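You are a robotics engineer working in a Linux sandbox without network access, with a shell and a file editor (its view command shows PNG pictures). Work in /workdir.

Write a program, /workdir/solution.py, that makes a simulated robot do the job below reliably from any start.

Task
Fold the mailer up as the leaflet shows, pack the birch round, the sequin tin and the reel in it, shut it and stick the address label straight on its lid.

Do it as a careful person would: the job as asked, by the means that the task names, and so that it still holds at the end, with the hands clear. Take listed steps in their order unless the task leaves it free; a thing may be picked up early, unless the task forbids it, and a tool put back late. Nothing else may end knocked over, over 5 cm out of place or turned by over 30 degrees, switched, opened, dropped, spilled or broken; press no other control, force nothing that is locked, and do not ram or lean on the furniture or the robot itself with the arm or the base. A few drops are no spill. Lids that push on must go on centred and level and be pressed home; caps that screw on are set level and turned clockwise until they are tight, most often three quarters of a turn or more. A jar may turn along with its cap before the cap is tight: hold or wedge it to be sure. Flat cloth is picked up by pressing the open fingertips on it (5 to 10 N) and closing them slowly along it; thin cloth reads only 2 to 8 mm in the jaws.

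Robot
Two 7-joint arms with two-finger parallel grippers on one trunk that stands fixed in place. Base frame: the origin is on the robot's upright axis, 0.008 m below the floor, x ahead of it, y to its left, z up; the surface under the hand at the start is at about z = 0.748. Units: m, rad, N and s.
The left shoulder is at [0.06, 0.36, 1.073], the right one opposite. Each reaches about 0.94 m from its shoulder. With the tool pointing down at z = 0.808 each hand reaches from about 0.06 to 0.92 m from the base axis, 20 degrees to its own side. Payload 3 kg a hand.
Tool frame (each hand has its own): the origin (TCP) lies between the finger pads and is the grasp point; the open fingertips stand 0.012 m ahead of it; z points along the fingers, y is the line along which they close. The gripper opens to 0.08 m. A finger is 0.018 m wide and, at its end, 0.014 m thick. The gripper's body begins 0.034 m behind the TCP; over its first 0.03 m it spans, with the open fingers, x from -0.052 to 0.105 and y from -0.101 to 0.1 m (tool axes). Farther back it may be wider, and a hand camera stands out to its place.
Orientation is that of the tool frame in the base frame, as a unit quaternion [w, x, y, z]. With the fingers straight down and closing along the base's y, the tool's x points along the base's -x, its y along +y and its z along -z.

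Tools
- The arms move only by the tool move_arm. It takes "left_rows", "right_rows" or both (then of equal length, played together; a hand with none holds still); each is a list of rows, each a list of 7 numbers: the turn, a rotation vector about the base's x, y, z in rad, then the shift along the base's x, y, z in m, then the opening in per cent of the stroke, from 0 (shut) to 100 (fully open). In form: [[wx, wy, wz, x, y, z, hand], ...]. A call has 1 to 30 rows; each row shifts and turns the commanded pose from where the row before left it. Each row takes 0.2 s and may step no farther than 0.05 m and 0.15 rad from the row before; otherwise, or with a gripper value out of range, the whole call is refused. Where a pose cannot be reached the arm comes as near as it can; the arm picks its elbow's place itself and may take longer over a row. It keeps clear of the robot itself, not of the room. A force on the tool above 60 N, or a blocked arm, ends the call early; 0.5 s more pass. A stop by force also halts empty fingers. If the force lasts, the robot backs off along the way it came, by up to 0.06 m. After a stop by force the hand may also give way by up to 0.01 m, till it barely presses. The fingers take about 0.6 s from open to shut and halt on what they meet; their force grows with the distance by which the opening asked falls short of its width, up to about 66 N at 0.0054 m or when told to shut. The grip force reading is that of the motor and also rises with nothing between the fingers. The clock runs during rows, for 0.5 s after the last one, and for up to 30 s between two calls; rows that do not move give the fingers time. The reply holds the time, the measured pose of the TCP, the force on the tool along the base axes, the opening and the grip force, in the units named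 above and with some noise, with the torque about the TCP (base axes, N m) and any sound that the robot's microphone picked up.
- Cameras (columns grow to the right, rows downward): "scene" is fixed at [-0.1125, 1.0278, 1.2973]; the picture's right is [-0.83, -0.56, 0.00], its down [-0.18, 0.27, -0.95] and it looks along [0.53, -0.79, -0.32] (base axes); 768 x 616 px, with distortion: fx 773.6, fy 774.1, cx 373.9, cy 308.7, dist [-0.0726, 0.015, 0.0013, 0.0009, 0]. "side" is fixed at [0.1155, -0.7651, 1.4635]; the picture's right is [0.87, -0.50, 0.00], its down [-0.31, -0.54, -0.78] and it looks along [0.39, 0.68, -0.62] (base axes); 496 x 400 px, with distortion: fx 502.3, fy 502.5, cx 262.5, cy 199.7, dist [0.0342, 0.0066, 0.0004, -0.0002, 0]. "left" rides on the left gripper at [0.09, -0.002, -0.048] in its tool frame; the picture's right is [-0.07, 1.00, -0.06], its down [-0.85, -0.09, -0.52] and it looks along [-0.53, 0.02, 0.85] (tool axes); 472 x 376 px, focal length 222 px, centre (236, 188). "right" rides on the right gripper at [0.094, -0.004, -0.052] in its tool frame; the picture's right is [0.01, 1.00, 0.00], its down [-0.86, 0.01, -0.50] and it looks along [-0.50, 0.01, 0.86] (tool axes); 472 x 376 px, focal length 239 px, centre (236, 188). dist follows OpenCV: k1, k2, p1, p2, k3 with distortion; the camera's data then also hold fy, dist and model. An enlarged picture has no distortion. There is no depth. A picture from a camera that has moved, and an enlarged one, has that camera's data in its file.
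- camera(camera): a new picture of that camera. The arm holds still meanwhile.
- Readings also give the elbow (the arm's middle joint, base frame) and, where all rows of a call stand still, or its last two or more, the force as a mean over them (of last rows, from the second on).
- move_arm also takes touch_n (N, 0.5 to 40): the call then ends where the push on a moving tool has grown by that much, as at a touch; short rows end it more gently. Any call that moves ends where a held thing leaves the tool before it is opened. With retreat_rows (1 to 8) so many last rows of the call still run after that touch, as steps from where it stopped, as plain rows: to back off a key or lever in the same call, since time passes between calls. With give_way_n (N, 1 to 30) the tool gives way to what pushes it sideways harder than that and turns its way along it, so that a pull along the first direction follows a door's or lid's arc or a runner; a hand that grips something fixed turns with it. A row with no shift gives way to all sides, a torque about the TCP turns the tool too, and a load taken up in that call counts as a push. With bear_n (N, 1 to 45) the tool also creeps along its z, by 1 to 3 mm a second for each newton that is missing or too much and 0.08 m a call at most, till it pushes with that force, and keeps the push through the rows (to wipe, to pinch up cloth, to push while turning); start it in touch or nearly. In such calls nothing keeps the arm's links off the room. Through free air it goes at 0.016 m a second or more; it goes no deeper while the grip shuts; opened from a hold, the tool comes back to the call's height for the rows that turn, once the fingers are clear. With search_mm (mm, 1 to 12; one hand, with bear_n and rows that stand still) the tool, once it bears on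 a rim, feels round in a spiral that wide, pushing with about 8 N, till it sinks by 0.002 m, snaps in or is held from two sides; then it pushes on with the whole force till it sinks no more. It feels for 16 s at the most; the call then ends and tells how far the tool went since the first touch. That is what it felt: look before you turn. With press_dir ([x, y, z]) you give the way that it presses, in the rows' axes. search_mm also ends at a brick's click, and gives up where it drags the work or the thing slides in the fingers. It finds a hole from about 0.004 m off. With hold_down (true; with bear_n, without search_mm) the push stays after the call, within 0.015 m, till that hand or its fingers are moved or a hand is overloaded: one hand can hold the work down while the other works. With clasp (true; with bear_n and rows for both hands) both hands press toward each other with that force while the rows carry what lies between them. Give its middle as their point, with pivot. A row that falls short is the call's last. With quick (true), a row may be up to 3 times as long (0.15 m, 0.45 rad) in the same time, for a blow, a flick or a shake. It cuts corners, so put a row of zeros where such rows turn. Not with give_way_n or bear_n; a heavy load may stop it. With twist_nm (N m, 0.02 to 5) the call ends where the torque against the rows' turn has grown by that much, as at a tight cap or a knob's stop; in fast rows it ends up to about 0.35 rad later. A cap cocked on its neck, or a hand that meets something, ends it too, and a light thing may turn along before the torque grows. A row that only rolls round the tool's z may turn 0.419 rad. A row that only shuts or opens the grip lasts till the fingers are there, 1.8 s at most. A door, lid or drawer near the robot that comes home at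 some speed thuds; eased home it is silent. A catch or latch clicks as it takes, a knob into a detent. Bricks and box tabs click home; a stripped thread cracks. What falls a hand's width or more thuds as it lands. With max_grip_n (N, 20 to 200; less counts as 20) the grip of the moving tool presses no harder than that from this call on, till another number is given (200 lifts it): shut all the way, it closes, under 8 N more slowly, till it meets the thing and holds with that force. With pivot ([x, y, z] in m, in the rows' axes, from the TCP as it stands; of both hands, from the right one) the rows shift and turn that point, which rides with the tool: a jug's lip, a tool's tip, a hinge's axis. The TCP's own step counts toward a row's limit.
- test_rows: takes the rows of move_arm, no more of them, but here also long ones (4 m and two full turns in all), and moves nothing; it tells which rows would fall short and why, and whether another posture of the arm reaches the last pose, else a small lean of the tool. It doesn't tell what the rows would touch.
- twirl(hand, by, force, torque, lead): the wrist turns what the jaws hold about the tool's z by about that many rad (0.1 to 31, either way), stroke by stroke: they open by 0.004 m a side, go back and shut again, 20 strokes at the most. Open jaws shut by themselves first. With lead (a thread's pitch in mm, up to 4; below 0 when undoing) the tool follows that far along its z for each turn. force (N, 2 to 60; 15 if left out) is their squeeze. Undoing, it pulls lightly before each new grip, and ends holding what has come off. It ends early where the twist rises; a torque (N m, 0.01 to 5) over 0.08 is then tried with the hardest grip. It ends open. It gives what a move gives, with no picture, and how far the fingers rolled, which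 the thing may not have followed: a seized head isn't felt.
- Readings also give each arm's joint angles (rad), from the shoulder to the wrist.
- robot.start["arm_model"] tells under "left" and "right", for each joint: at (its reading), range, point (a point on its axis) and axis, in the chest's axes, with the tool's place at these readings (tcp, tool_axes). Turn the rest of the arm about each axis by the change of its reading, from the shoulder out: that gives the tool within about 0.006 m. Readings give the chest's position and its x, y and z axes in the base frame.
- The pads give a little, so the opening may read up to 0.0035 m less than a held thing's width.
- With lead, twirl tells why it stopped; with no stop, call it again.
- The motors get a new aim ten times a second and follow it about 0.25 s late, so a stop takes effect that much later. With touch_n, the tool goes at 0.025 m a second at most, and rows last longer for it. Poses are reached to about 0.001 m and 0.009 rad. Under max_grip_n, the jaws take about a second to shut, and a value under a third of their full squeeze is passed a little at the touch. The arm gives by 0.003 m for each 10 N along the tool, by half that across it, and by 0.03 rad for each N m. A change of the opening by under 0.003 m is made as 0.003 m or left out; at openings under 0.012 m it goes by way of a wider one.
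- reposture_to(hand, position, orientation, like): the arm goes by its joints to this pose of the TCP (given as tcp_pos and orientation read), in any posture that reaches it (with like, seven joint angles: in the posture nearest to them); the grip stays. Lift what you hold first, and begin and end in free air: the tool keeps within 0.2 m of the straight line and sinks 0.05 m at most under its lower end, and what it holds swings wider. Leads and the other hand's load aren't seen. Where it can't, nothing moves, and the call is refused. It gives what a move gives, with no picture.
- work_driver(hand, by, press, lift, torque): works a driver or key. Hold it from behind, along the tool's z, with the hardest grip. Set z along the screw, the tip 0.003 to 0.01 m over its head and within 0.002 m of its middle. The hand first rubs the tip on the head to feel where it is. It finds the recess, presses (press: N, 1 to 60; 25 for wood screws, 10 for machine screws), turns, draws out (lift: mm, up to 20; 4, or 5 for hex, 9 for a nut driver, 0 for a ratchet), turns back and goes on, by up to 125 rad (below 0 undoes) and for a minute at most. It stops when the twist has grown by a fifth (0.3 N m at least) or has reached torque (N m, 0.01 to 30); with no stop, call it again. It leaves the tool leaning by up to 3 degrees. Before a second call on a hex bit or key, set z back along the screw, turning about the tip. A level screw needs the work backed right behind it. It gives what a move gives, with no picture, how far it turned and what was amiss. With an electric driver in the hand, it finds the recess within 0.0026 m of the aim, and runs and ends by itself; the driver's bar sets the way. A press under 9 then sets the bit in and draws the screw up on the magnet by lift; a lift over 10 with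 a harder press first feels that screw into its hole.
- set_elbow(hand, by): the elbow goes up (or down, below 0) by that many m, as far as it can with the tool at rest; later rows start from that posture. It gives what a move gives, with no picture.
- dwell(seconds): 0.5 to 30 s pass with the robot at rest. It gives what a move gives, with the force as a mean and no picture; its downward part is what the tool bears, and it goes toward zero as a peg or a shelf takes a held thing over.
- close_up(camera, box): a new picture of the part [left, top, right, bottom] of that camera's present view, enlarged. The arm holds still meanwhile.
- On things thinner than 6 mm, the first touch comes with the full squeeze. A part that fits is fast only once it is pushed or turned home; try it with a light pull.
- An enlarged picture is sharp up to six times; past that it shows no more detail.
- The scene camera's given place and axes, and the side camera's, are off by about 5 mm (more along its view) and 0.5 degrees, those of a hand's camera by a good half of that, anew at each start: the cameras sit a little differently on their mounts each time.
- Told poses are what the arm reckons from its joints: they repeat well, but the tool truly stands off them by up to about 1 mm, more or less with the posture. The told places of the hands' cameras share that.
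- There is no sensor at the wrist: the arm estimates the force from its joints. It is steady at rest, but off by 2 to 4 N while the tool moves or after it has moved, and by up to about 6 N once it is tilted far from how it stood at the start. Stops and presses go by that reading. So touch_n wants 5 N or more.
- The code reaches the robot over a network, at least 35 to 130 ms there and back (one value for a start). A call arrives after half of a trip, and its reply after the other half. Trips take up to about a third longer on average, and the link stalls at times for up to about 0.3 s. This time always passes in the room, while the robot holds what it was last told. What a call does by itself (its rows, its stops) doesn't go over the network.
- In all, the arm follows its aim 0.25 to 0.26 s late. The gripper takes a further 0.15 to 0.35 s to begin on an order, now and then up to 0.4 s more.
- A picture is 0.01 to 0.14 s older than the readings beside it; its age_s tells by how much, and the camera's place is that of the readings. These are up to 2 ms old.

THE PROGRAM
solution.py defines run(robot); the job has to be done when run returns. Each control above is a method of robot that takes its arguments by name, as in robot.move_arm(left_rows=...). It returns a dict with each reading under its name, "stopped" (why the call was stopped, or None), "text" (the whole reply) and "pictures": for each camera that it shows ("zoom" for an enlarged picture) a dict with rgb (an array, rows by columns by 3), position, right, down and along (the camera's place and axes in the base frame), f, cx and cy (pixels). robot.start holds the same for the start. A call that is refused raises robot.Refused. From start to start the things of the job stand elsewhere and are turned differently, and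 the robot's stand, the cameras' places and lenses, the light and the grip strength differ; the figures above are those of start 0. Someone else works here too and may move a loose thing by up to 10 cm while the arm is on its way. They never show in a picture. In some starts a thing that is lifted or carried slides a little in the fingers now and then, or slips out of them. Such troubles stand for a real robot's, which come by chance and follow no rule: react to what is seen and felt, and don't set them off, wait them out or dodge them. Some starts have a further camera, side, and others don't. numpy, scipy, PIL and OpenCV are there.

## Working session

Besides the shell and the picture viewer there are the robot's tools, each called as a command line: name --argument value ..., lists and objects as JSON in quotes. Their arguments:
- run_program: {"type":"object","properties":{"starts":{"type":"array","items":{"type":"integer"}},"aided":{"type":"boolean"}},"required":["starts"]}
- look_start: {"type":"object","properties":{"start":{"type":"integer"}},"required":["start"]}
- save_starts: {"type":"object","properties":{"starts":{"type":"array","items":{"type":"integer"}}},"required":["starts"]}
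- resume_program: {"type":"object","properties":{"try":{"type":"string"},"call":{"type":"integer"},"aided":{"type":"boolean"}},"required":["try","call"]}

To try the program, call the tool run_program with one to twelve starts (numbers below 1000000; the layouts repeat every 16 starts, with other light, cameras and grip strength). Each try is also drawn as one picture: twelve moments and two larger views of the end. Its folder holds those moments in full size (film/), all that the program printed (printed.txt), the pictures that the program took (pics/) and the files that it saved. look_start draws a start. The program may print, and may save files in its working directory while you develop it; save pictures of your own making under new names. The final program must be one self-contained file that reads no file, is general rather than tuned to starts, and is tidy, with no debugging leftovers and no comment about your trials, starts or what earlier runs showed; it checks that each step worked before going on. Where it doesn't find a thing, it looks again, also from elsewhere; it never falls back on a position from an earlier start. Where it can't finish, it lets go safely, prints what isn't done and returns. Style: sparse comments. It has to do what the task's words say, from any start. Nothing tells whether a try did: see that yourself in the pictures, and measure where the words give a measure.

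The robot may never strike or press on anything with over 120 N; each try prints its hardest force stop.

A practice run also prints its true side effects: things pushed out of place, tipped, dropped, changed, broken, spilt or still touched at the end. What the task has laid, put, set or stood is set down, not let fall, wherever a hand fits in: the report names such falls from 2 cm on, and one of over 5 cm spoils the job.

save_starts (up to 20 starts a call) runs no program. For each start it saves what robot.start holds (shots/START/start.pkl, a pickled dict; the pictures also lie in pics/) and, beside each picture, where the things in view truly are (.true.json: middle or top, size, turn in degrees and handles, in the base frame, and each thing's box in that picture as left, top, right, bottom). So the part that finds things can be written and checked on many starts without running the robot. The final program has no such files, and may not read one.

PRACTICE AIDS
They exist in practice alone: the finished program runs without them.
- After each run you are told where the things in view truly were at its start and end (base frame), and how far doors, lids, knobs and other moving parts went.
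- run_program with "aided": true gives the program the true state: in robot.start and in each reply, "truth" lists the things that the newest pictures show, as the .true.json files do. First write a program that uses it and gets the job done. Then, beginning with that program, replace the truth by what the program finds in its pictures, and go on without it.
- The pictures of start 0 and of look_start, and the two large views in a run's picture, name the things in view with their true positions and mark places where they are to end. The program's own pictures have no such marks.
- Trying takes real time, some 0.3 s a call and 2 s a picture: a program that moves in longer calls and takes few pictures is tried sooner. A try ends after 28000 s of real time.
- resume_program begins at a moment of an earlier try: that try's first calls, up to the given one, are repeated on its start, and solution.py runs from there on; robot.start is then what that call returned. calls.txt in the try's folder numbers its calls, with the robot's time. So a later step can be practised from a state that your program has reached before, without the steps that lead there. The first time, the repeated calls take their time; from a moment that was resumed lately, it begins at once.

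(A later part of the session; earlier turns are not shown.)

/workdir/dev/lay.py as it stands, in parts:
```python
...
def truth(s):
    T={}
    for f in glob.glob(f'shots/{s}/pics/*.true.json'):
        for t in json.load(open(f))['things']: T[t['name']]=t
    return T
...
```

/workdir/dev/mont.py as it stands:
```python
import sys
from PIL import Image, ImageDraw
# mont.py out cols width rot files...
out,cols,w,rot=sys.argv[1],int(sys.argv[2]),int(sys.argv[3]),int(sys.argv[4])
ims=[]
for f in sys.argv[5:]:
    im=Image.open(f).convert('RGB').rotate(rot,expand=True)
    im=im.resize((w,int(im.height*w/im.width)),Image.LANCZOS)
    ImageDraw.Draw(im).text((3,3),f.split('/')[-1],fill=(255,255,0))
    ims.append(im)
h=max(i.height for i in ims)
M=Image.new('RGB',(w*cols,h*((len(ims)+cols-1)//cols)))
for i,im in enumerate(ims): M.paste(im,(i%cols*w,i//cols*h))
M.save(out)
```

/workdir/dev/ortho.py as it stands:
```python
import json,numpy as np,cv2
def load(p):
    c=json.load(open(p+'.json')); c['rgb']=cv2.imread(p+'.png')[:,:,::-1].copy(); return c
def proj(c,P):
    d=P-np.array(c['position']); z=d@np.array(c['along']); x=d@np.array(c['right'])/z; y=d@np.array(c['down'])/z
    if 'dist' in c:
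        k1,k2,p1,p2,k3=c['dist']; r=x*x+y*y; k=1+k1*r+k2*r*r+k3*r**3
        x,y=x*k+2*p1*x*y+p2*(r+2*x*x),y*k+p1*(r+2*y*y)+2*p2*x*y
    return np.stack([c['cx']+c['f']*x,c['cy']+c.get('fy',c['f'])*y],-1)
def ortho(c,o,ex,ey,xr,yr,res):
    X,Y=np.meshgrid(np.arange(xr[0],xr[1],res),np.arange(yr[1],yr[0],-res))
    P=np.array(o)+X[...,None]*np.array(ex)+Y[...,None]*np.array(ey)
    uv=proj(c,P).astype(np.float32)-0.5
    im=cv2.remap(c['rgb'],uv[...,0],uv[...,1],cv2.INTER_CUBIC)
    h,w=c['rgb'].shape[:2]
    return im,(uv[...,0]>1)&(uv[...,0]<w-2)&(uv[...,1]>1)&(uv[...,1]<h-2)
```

```bash
cd /workdir; python3 dev/lay2.py >/dev/null; python3 -c "
import sys; sys.path.insert(0,'dev')
from lay import *
for n,t in truth(10).items(): print(t)
import pickle
d=pickle.load(open('shots/10/start.pkl','rb')); print(d.keys()); print(d['arm_model']['left']); print({k:(v if k!='rgb' else v.shape) for k,v in d['pictures']['left'].items()}); print(d['text'])
" | cut -c1-900
```

```text
{'name': 'mailer', 'centre': [0.479, -0.068, 0.743], 'size': [0.196, 0.123, 0.003], 'yaw': -87.0, 'tilt': 0, 'foot_top_z': [0.742, 0.745], 'box': [0, 0, 108, 90]}
{'name': 'birch round', 'centre': [0.449, 0.339, 0.758], 'size': [0.053, 0.053, 0.015], 'yaw': 166.0, 'tilt': 0, 'foot_top_z': [0.751, 0.766], 'box': [328, 0, 382, 30]}
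{'name': 'mailer inside', 'top': [0.483, -0.068, 0.745], 'size': [0.152, 0.096], 'yaw': -87.0}
{'name': 'sequin tin', 'centre': [0.525, 0.308, 0.758], 'size': [0.047, 0.047, 0.016], 'yaw': 34.0, 'tilt': 0, 'foot_top_z': [0.751, 0.766], 'box': [295, 54, 336, 97]}
{'name': 'reel', 'centre': [0.572, 0.235, 0.759], 'size': [0.044, 0.044, 0.016], 'yaw': 80.0, 'tilt': 0, 'foot_top_z': [0.751, 0.767], 'box': [237, 96, 271, 132]}
{'name': 'address label', 'centre': [0.481, -0.391, 0.817], 'size': [0.076, 0.114, 0.0], 'yaw': -106.0, 'tilt': 0, 'foot_top_z': [0.816, 0.818]}
{'name': 'mailer right outer wall', 'centre': [0.486, -0.201, 0.743], 'moves': 'turns', 'axis': [-1.0, -0.06, 0.0], 'pivot': [0.484, -0.166, 0.743], 'now': 0.0, 'shut_open': [90.0, 0.0]}
{'name': 'mailer right wall top', 'centre': [0.489, -0.238, 0.743], 'moves': 'turns', 'axis': [-1.0, -0.06, 0.0], 'pivot': [0.488, -0.235, 0.743], 'now': 0.0, 'shut_open': [90.0, 0.0]}
{'name': 'mailer right inner wall', 'centre': [0.491, -0.276, 0.743], 'handles': [[0.492, -0.302, 0.743]], 'moves': 'turns', 'axis': [-1.0, -0.06, 0.0], 'pivot': [0.489, -0.242, 0.743], 'now': 0.0, 'shut_open': [90.0, 0.0]}
{'name': 'mailer right back ear', 'centre': [0.58, -0.185, 0.743], 'handles': [[0.578, -0.207, 0.743]], 'moves': 'turns', 'axis': [-1.0, -0.06, 0.0], 'pivot': [0.581, -0.157, 0.743], 'now': 0.0, 'shut_open': [90.0, 0.0]}
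{'name': 'label feeder', 'centre': [0.506, -0.399, 0.779], 'size': [0.12, 0.118, 0.075], 'yaw': -106.0, 'tilt': 0, 'foot_top_z': [0.742, 0.817]}
{'name': 'mailer right front ear', 'centre': [0.391, -0.196, 0.743], 'handles': [[0.396, -0.217, 0.743]], 'moves': 'turns', 'axis': [-1.0, -0.06, 0.0], 'pivot': [0.388, -0.168, 0.743], 'now': -0.0, 'shut_open': [90.0, 0.0]}
{'name': 'mailer back wall', 'centre': [0.575, -0.062, 0.743], 'moves': 'turns', 'axis': [0.06, -1.0, 0.0], 'pivot': [0.54, -0.064, 0.743], 'now': -0.0, 'shut_open': [90.0, 0.0], 'box': [0, 83, 122, 138]}
{'name': 'mailer right lid wing', 'centre': [0.676, -0.169, 0.743], 'handles': [[0.69, -0.195, 0.743]], 'moves': 'turns', 'axis': [-1.0, -0.06, 0.0], 'pivot': [0.672, -0.144, 0.743], 'now': 0.0, 'shut_open': [90.0, 0.0], 'box': [0, 139, 43, 198]}
{'name': 'goods board', 'centre': [0.512, 0.303, 0.746], 'size': [0.111, 0.266, 0.009], 'yaw': -132.0, 'tilt': 0, 'foot_top_z': [0.742, 0.751], 'box': [209, 0, 441, 162]}
{'name': 'mailer front wall', 'centre': [0.383, -0.073, 0.743], 'moves': 'turns', 'axis': [-0.06, 1.0, 0.0], 'pivot': [0.417, -0.071, 0.743], 'now': 0.0, 'shut_open': [90.0, 0.0]}
dict_keys(['stopped', 'text', 'time', 'left_tcp_pos', 'left_orientation', 'left_wrist_force', 'left_moment', 'left_gripper_width', 'left_gripper_force', 'left_joint angles', 'left_elbow', 'right_tcp_pos', 'right_orientation', 'right_wrist_force', 'right_moment', 'right_gripper_width', 'right_gripper_force', 'right_joint angles', 'right_elbow', 'chest position', 'chest axes', 'pictures', 'arm_model'])
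{'at': [0.11764, -0.07871, 0.12706, 2.20697, 0.01204, 1.01264, 0.23859], 'range': [[-2.86234, 2.86234], [-1.72788, 1.72788], [-2.86234, 2.86234], [0.10472, 3.03687], [-2.86234, 2.86234], [-0.57596, 3.12414], [-3.64774, 2.07694]], 'point': [[0.06, 0.36, 0.0], [0.06, 0.36, 0.0], [0.0353, 0.3629, 0.315], [0.1151, 0.343, 0.3215], [0.4739, 0.2549, 0.1881], [0.4739, 0.2549, 0.1881], [0.5594, 0.2341, 0.0811]], 'axis': [[0.0, 0.0, -1.0], [0.1174, 0.9931, 0.0], [0.0781, -0.0092, -0.9969], [0.2419, 0.9703, 0.01], [-0.8243, 0.2001, 0.5296], [0.2357, 0.9718, -0.0002], [0.0, 0.0002, 1.0]], 'slides': [False, False, False, False, False, False, False], 'tcp': [0.5594, 0.2341, -0.0189], 'tool_axes': [[-1.0, -0.0005, 0.0], [-0.0005, 1.0, -0.0002], [0.0, -0.0002, -1.0]]}
{'position': array([0.4748, 0.2304, 1.1036]), 'right': array([ 0.0087,  0.998 , -0.0616]), 'down': array([0.855 , 0.0245, 0.518 ]), 'along': array([ 0.5185, -0.0572, -0.8532]), 'f': 249.5, 'cx': 236.0, 'cy': 188.0, 'age_s': 0.082, 'rgb': (376, 472, 3)}
time: 0.0
left_tcp_pos: [0.5594, 0.2343, 1.0542]
left_orientation: [0.0, 0.0, 1.0, 0.0]
left_wrist_force: [0.0, 0.0, 0.0]
left_moment: [0.0, 0.0, 0.0]
left_gripper_width: 0.08
left_gripper_force: 0.0
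left_joint angles: [0.117, -0.079, 0.127, 2.208, 0.012, 1.012, 0.239]
left_elbow: [0.1149, 0.3431, 1.3939]
right_tcp_pos: [0.5193, -0.2153, 1.0032]
right_orientation: [0.0, 0.0, 1.0, 0.0]
right_wrist_force: [0.0, 0.0, 0.0]
right_moment: [0.0, 0.0, 0.0]
right_gripper_width: 0.08
right_gripper_force: 0.0
right_joint angles: [0.208, -0.11, 0.096, 2.386, 0.014, 0.866, 0.293]
right_elbow: [0.1041, -0.3429, 1.3959]
chest position: [0.0, -0.0, 1.0732]
chest axes: [[1.0, 0.0003, 0.0], [-0.0003, 1.0, 0.0], [0.0, 0.0, 1.0]]
```

View /workdir/v/b.png

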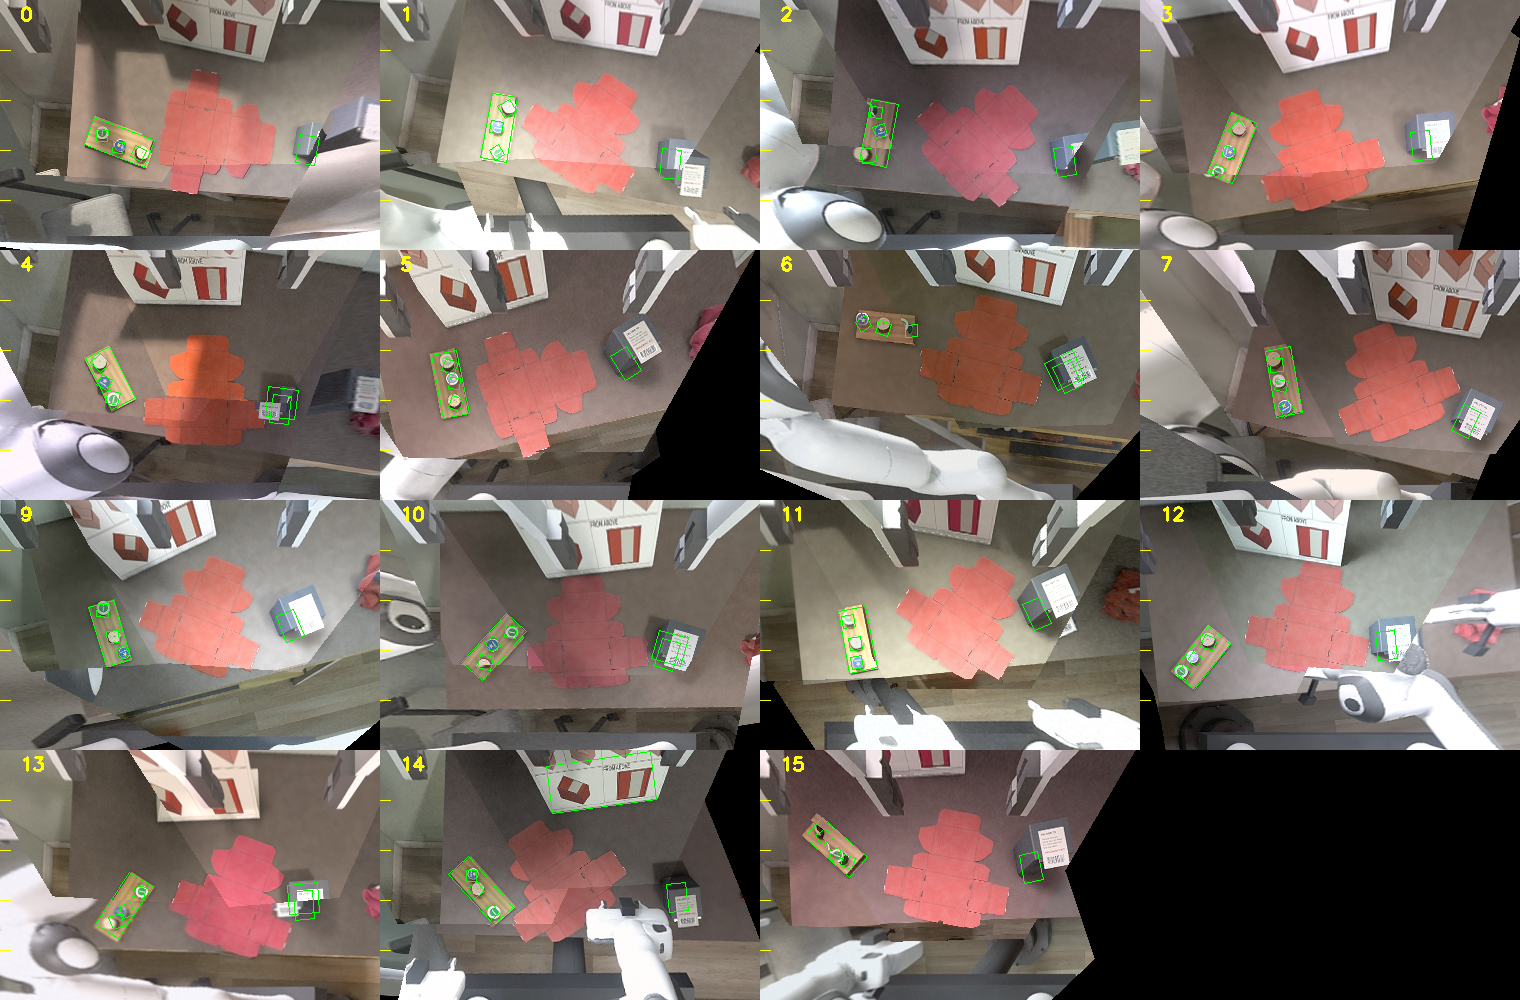

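View /workdir/start0/pics/000_scene.png

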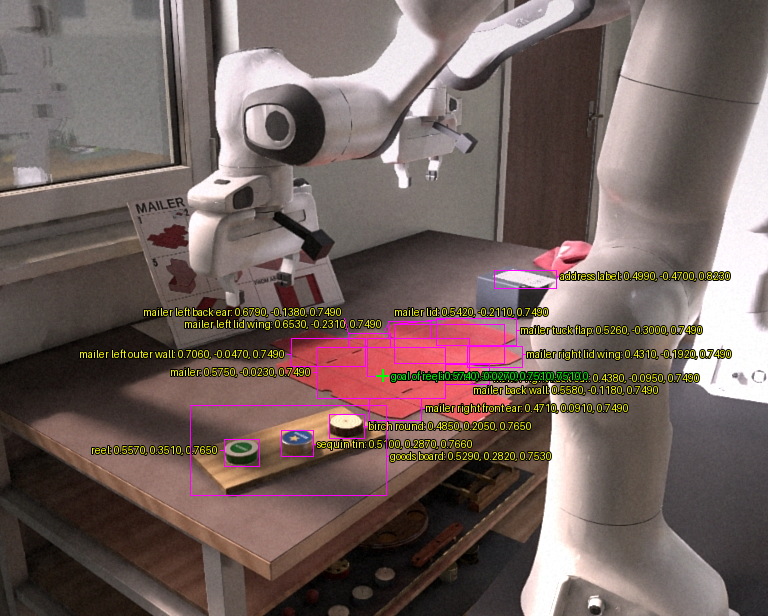

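```bash
cd /workdir; cat runs/*/log.txt runs/*/printed.txt 2>/dev/null | grep -E ">>|STOP|SHORT" | sed -E 's/[0-9]+(\.[0-9]+)?/N/g' | cut -c1-260 | sort | uniq -c | sort -rn | head -24; ls runs/049_start10 runs/049_start10/pics | head -30; tail -4 runs/049_start10/calls.txt | cut -c1-250; tail -1 runs/051_start10/calls.txt | cut -c1-200; grep -rh "joints allow" runs/*/printed.txt runs/*/calls.txt | head -3 | cut -c1-400
```

```text
     34    >> ['stops so far: N, the hardest at N N']
      6    STOP stopped in row N (right hand): the force on the tool passed its limit at N N (the readings are from after the stop); the commanded pose is now the me
      4    SHORT left N N [N, N, -N, N, N, N, N]
      3    STOP stopped in row N (left hand): the force on the tool passed its limit at N N (the readings are from after the stop); the commanded pose is now the mea
      3    >> ['right hand out of reach, approached as far as the arm can: row N (row N: the arm would meet the other arm; short by N m and N rad)']
      3    >> ["stopped in row N (right hand): the force on the tool changed by as much as was asked; the commanded pose now lies on the row's line, as far along as the tool got"]
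      2    STOP stopped in row N (right hand): the force on the tool passed its limit at N N (the readings are from after the stop); the commanded pose is now the m
      2    SHORT left N N [N, N, N, N, -N, N, -N]
      2    >> ['left hand out of reach, approached as far as the arm can: row N (row N: the arm would meet the other arm; short by N m and N rad)']
      2    >> ['left hand out of reach, approached as far as the arm can: row N (row N: joint N, N at its end (N is at the shoulder); short by N m and N rad)']
      2    >> ['heard: click, click']
      1    STOP stopped in row N (right hand): the held thing left the tool; the commanded pose is now the measured one
      1    STOP stopped in row N (right hand): the force on the tool passed its limit at N N (the readings are from after the stop); the commanded pose is now the 
      1    STOP stopped in row N (left hand): the force on the tool passed its limit at N N (the readings are from after the stop); the commanded pose is now the me
      1    SHORT right N N [N, N, N, N, -N, N, -N]
      1    SHORT left N N [N, N, N, N, N, N, N]
      1    SHORT left N N [N, N, -N, N, -N, N, -N]
      1    SHORT left N N [-N, -N, N, N, N, N, N]
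      1    SHORT left N N [-N, -N, N, N, N, N, -N]
      1    >> ['left hand out of reach, approached as far as the arm can: row N (row N: the arm is stretched; short by N m and N rad)']
      1    >> ['heard: thud']
runs/049_start10:
calls.txt
film
film.png
log.txt
pics
printed.txt
solution.py

runs/049_start10/pics:
277_scene.json
277_scene.png
278_zoom.json
278_zoom.png
281_zoom.json
281_zoom.png
283_zoom.json
283_zoom.png
285_zoom.json
285_zoom.png
290_zoom.json
290_zoom.png
231 662.6 s move_arm
232 664.0 s move_arm
233 665.5 s move_arm
234 665.6 s close_up
269 726.6 s close_up
right joints allow a turn about the tool's z of: [0.524, -5.061]
```

```bash
cd /workdir; python3 dev/mont.py v/a.png 4 400 180 shots/{0,2,10,15}/pics/000_left.png shots/{0,2,10,15}/pics/000_right.png; python3 -c "
import pickle,glob
for f in sorted(glob.glob('shots/*/start.pkl')):
    d=pickle.load(open(f,'rb')); print(f.split('/')[1],d['left_tcp_pos'],d['right_tcp_pos'],d['chest position'][2],[round(v,2) for v in d['pictures']['scene']['position']], 'side' in d['pictures'])
" | sed 's/np.float64//g' | head -12
```

```text
0 [0.5221, 0.3329, 1.0063] [0.587, -0.1636, 1.0726] 1.0729 [(-0.11), (1.03), (1.3)] True
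1 [0.57, 0.3265, 1.0596] [0.5745, -0.1657, 1.0524] 1.073 [(-0.06), (-1.1), (1.44)] True
10 [0.5594, 0.2343, 1.0542] [0.5193, -0.2153, 1.0032] 1.0732 [(0.01), (0.74), (1.07)] True
1003 [0.5559, 0.4054, 0.9835] [0.4077, -0.0487, 1.0683] 1.073 [(0.08), (-0.72), (1.21)] True
1010 [0.5895, 0.2394, 1.0492] [0.495, -0.1367, 1.0628] 1.0729 [(0.24), (0.81), (1.1)] True
11 [0.4995, 0.4016, 1.0751] [0.4807, -0.0643, 1.0329] 1.0731 [(0.28), (0.95), (1.07)] True
12 [0.4166, 0.4336, 1.0386] [0.547, 0.0178, 1.0683] 1.0729 [(0.25), (1.12), (1.26)] True
13 [0.5974, 0.218, 1.0501] [0.5854, -0.3615, 0.9912] 1.073 [(0.06), (0.69), (1.26)] True
14 [0.5593, 0.3553, 1.0729] [0.6757, -0.1386, 1.0251] 1.0731 [(0.08), (-0.87), (1.1)] True
15 [0.5195, 0.4298, 0.9755] [0.4838, -0.0364, 0.9989] 1.0731 [(0.44), (-0.84), (1.09)] True
16 [0.6187, 0.3141, 0.9987] [0.5229, -0.1634, 1.0329] 1.0731 [(0.29), (0.87), (1.09)] True
19 [0.441, 0.3268, 1.0368] [0.5612, -0.0424, 0.985] 1.0732 [(0.24), (-1.2), (1.3)] True
```

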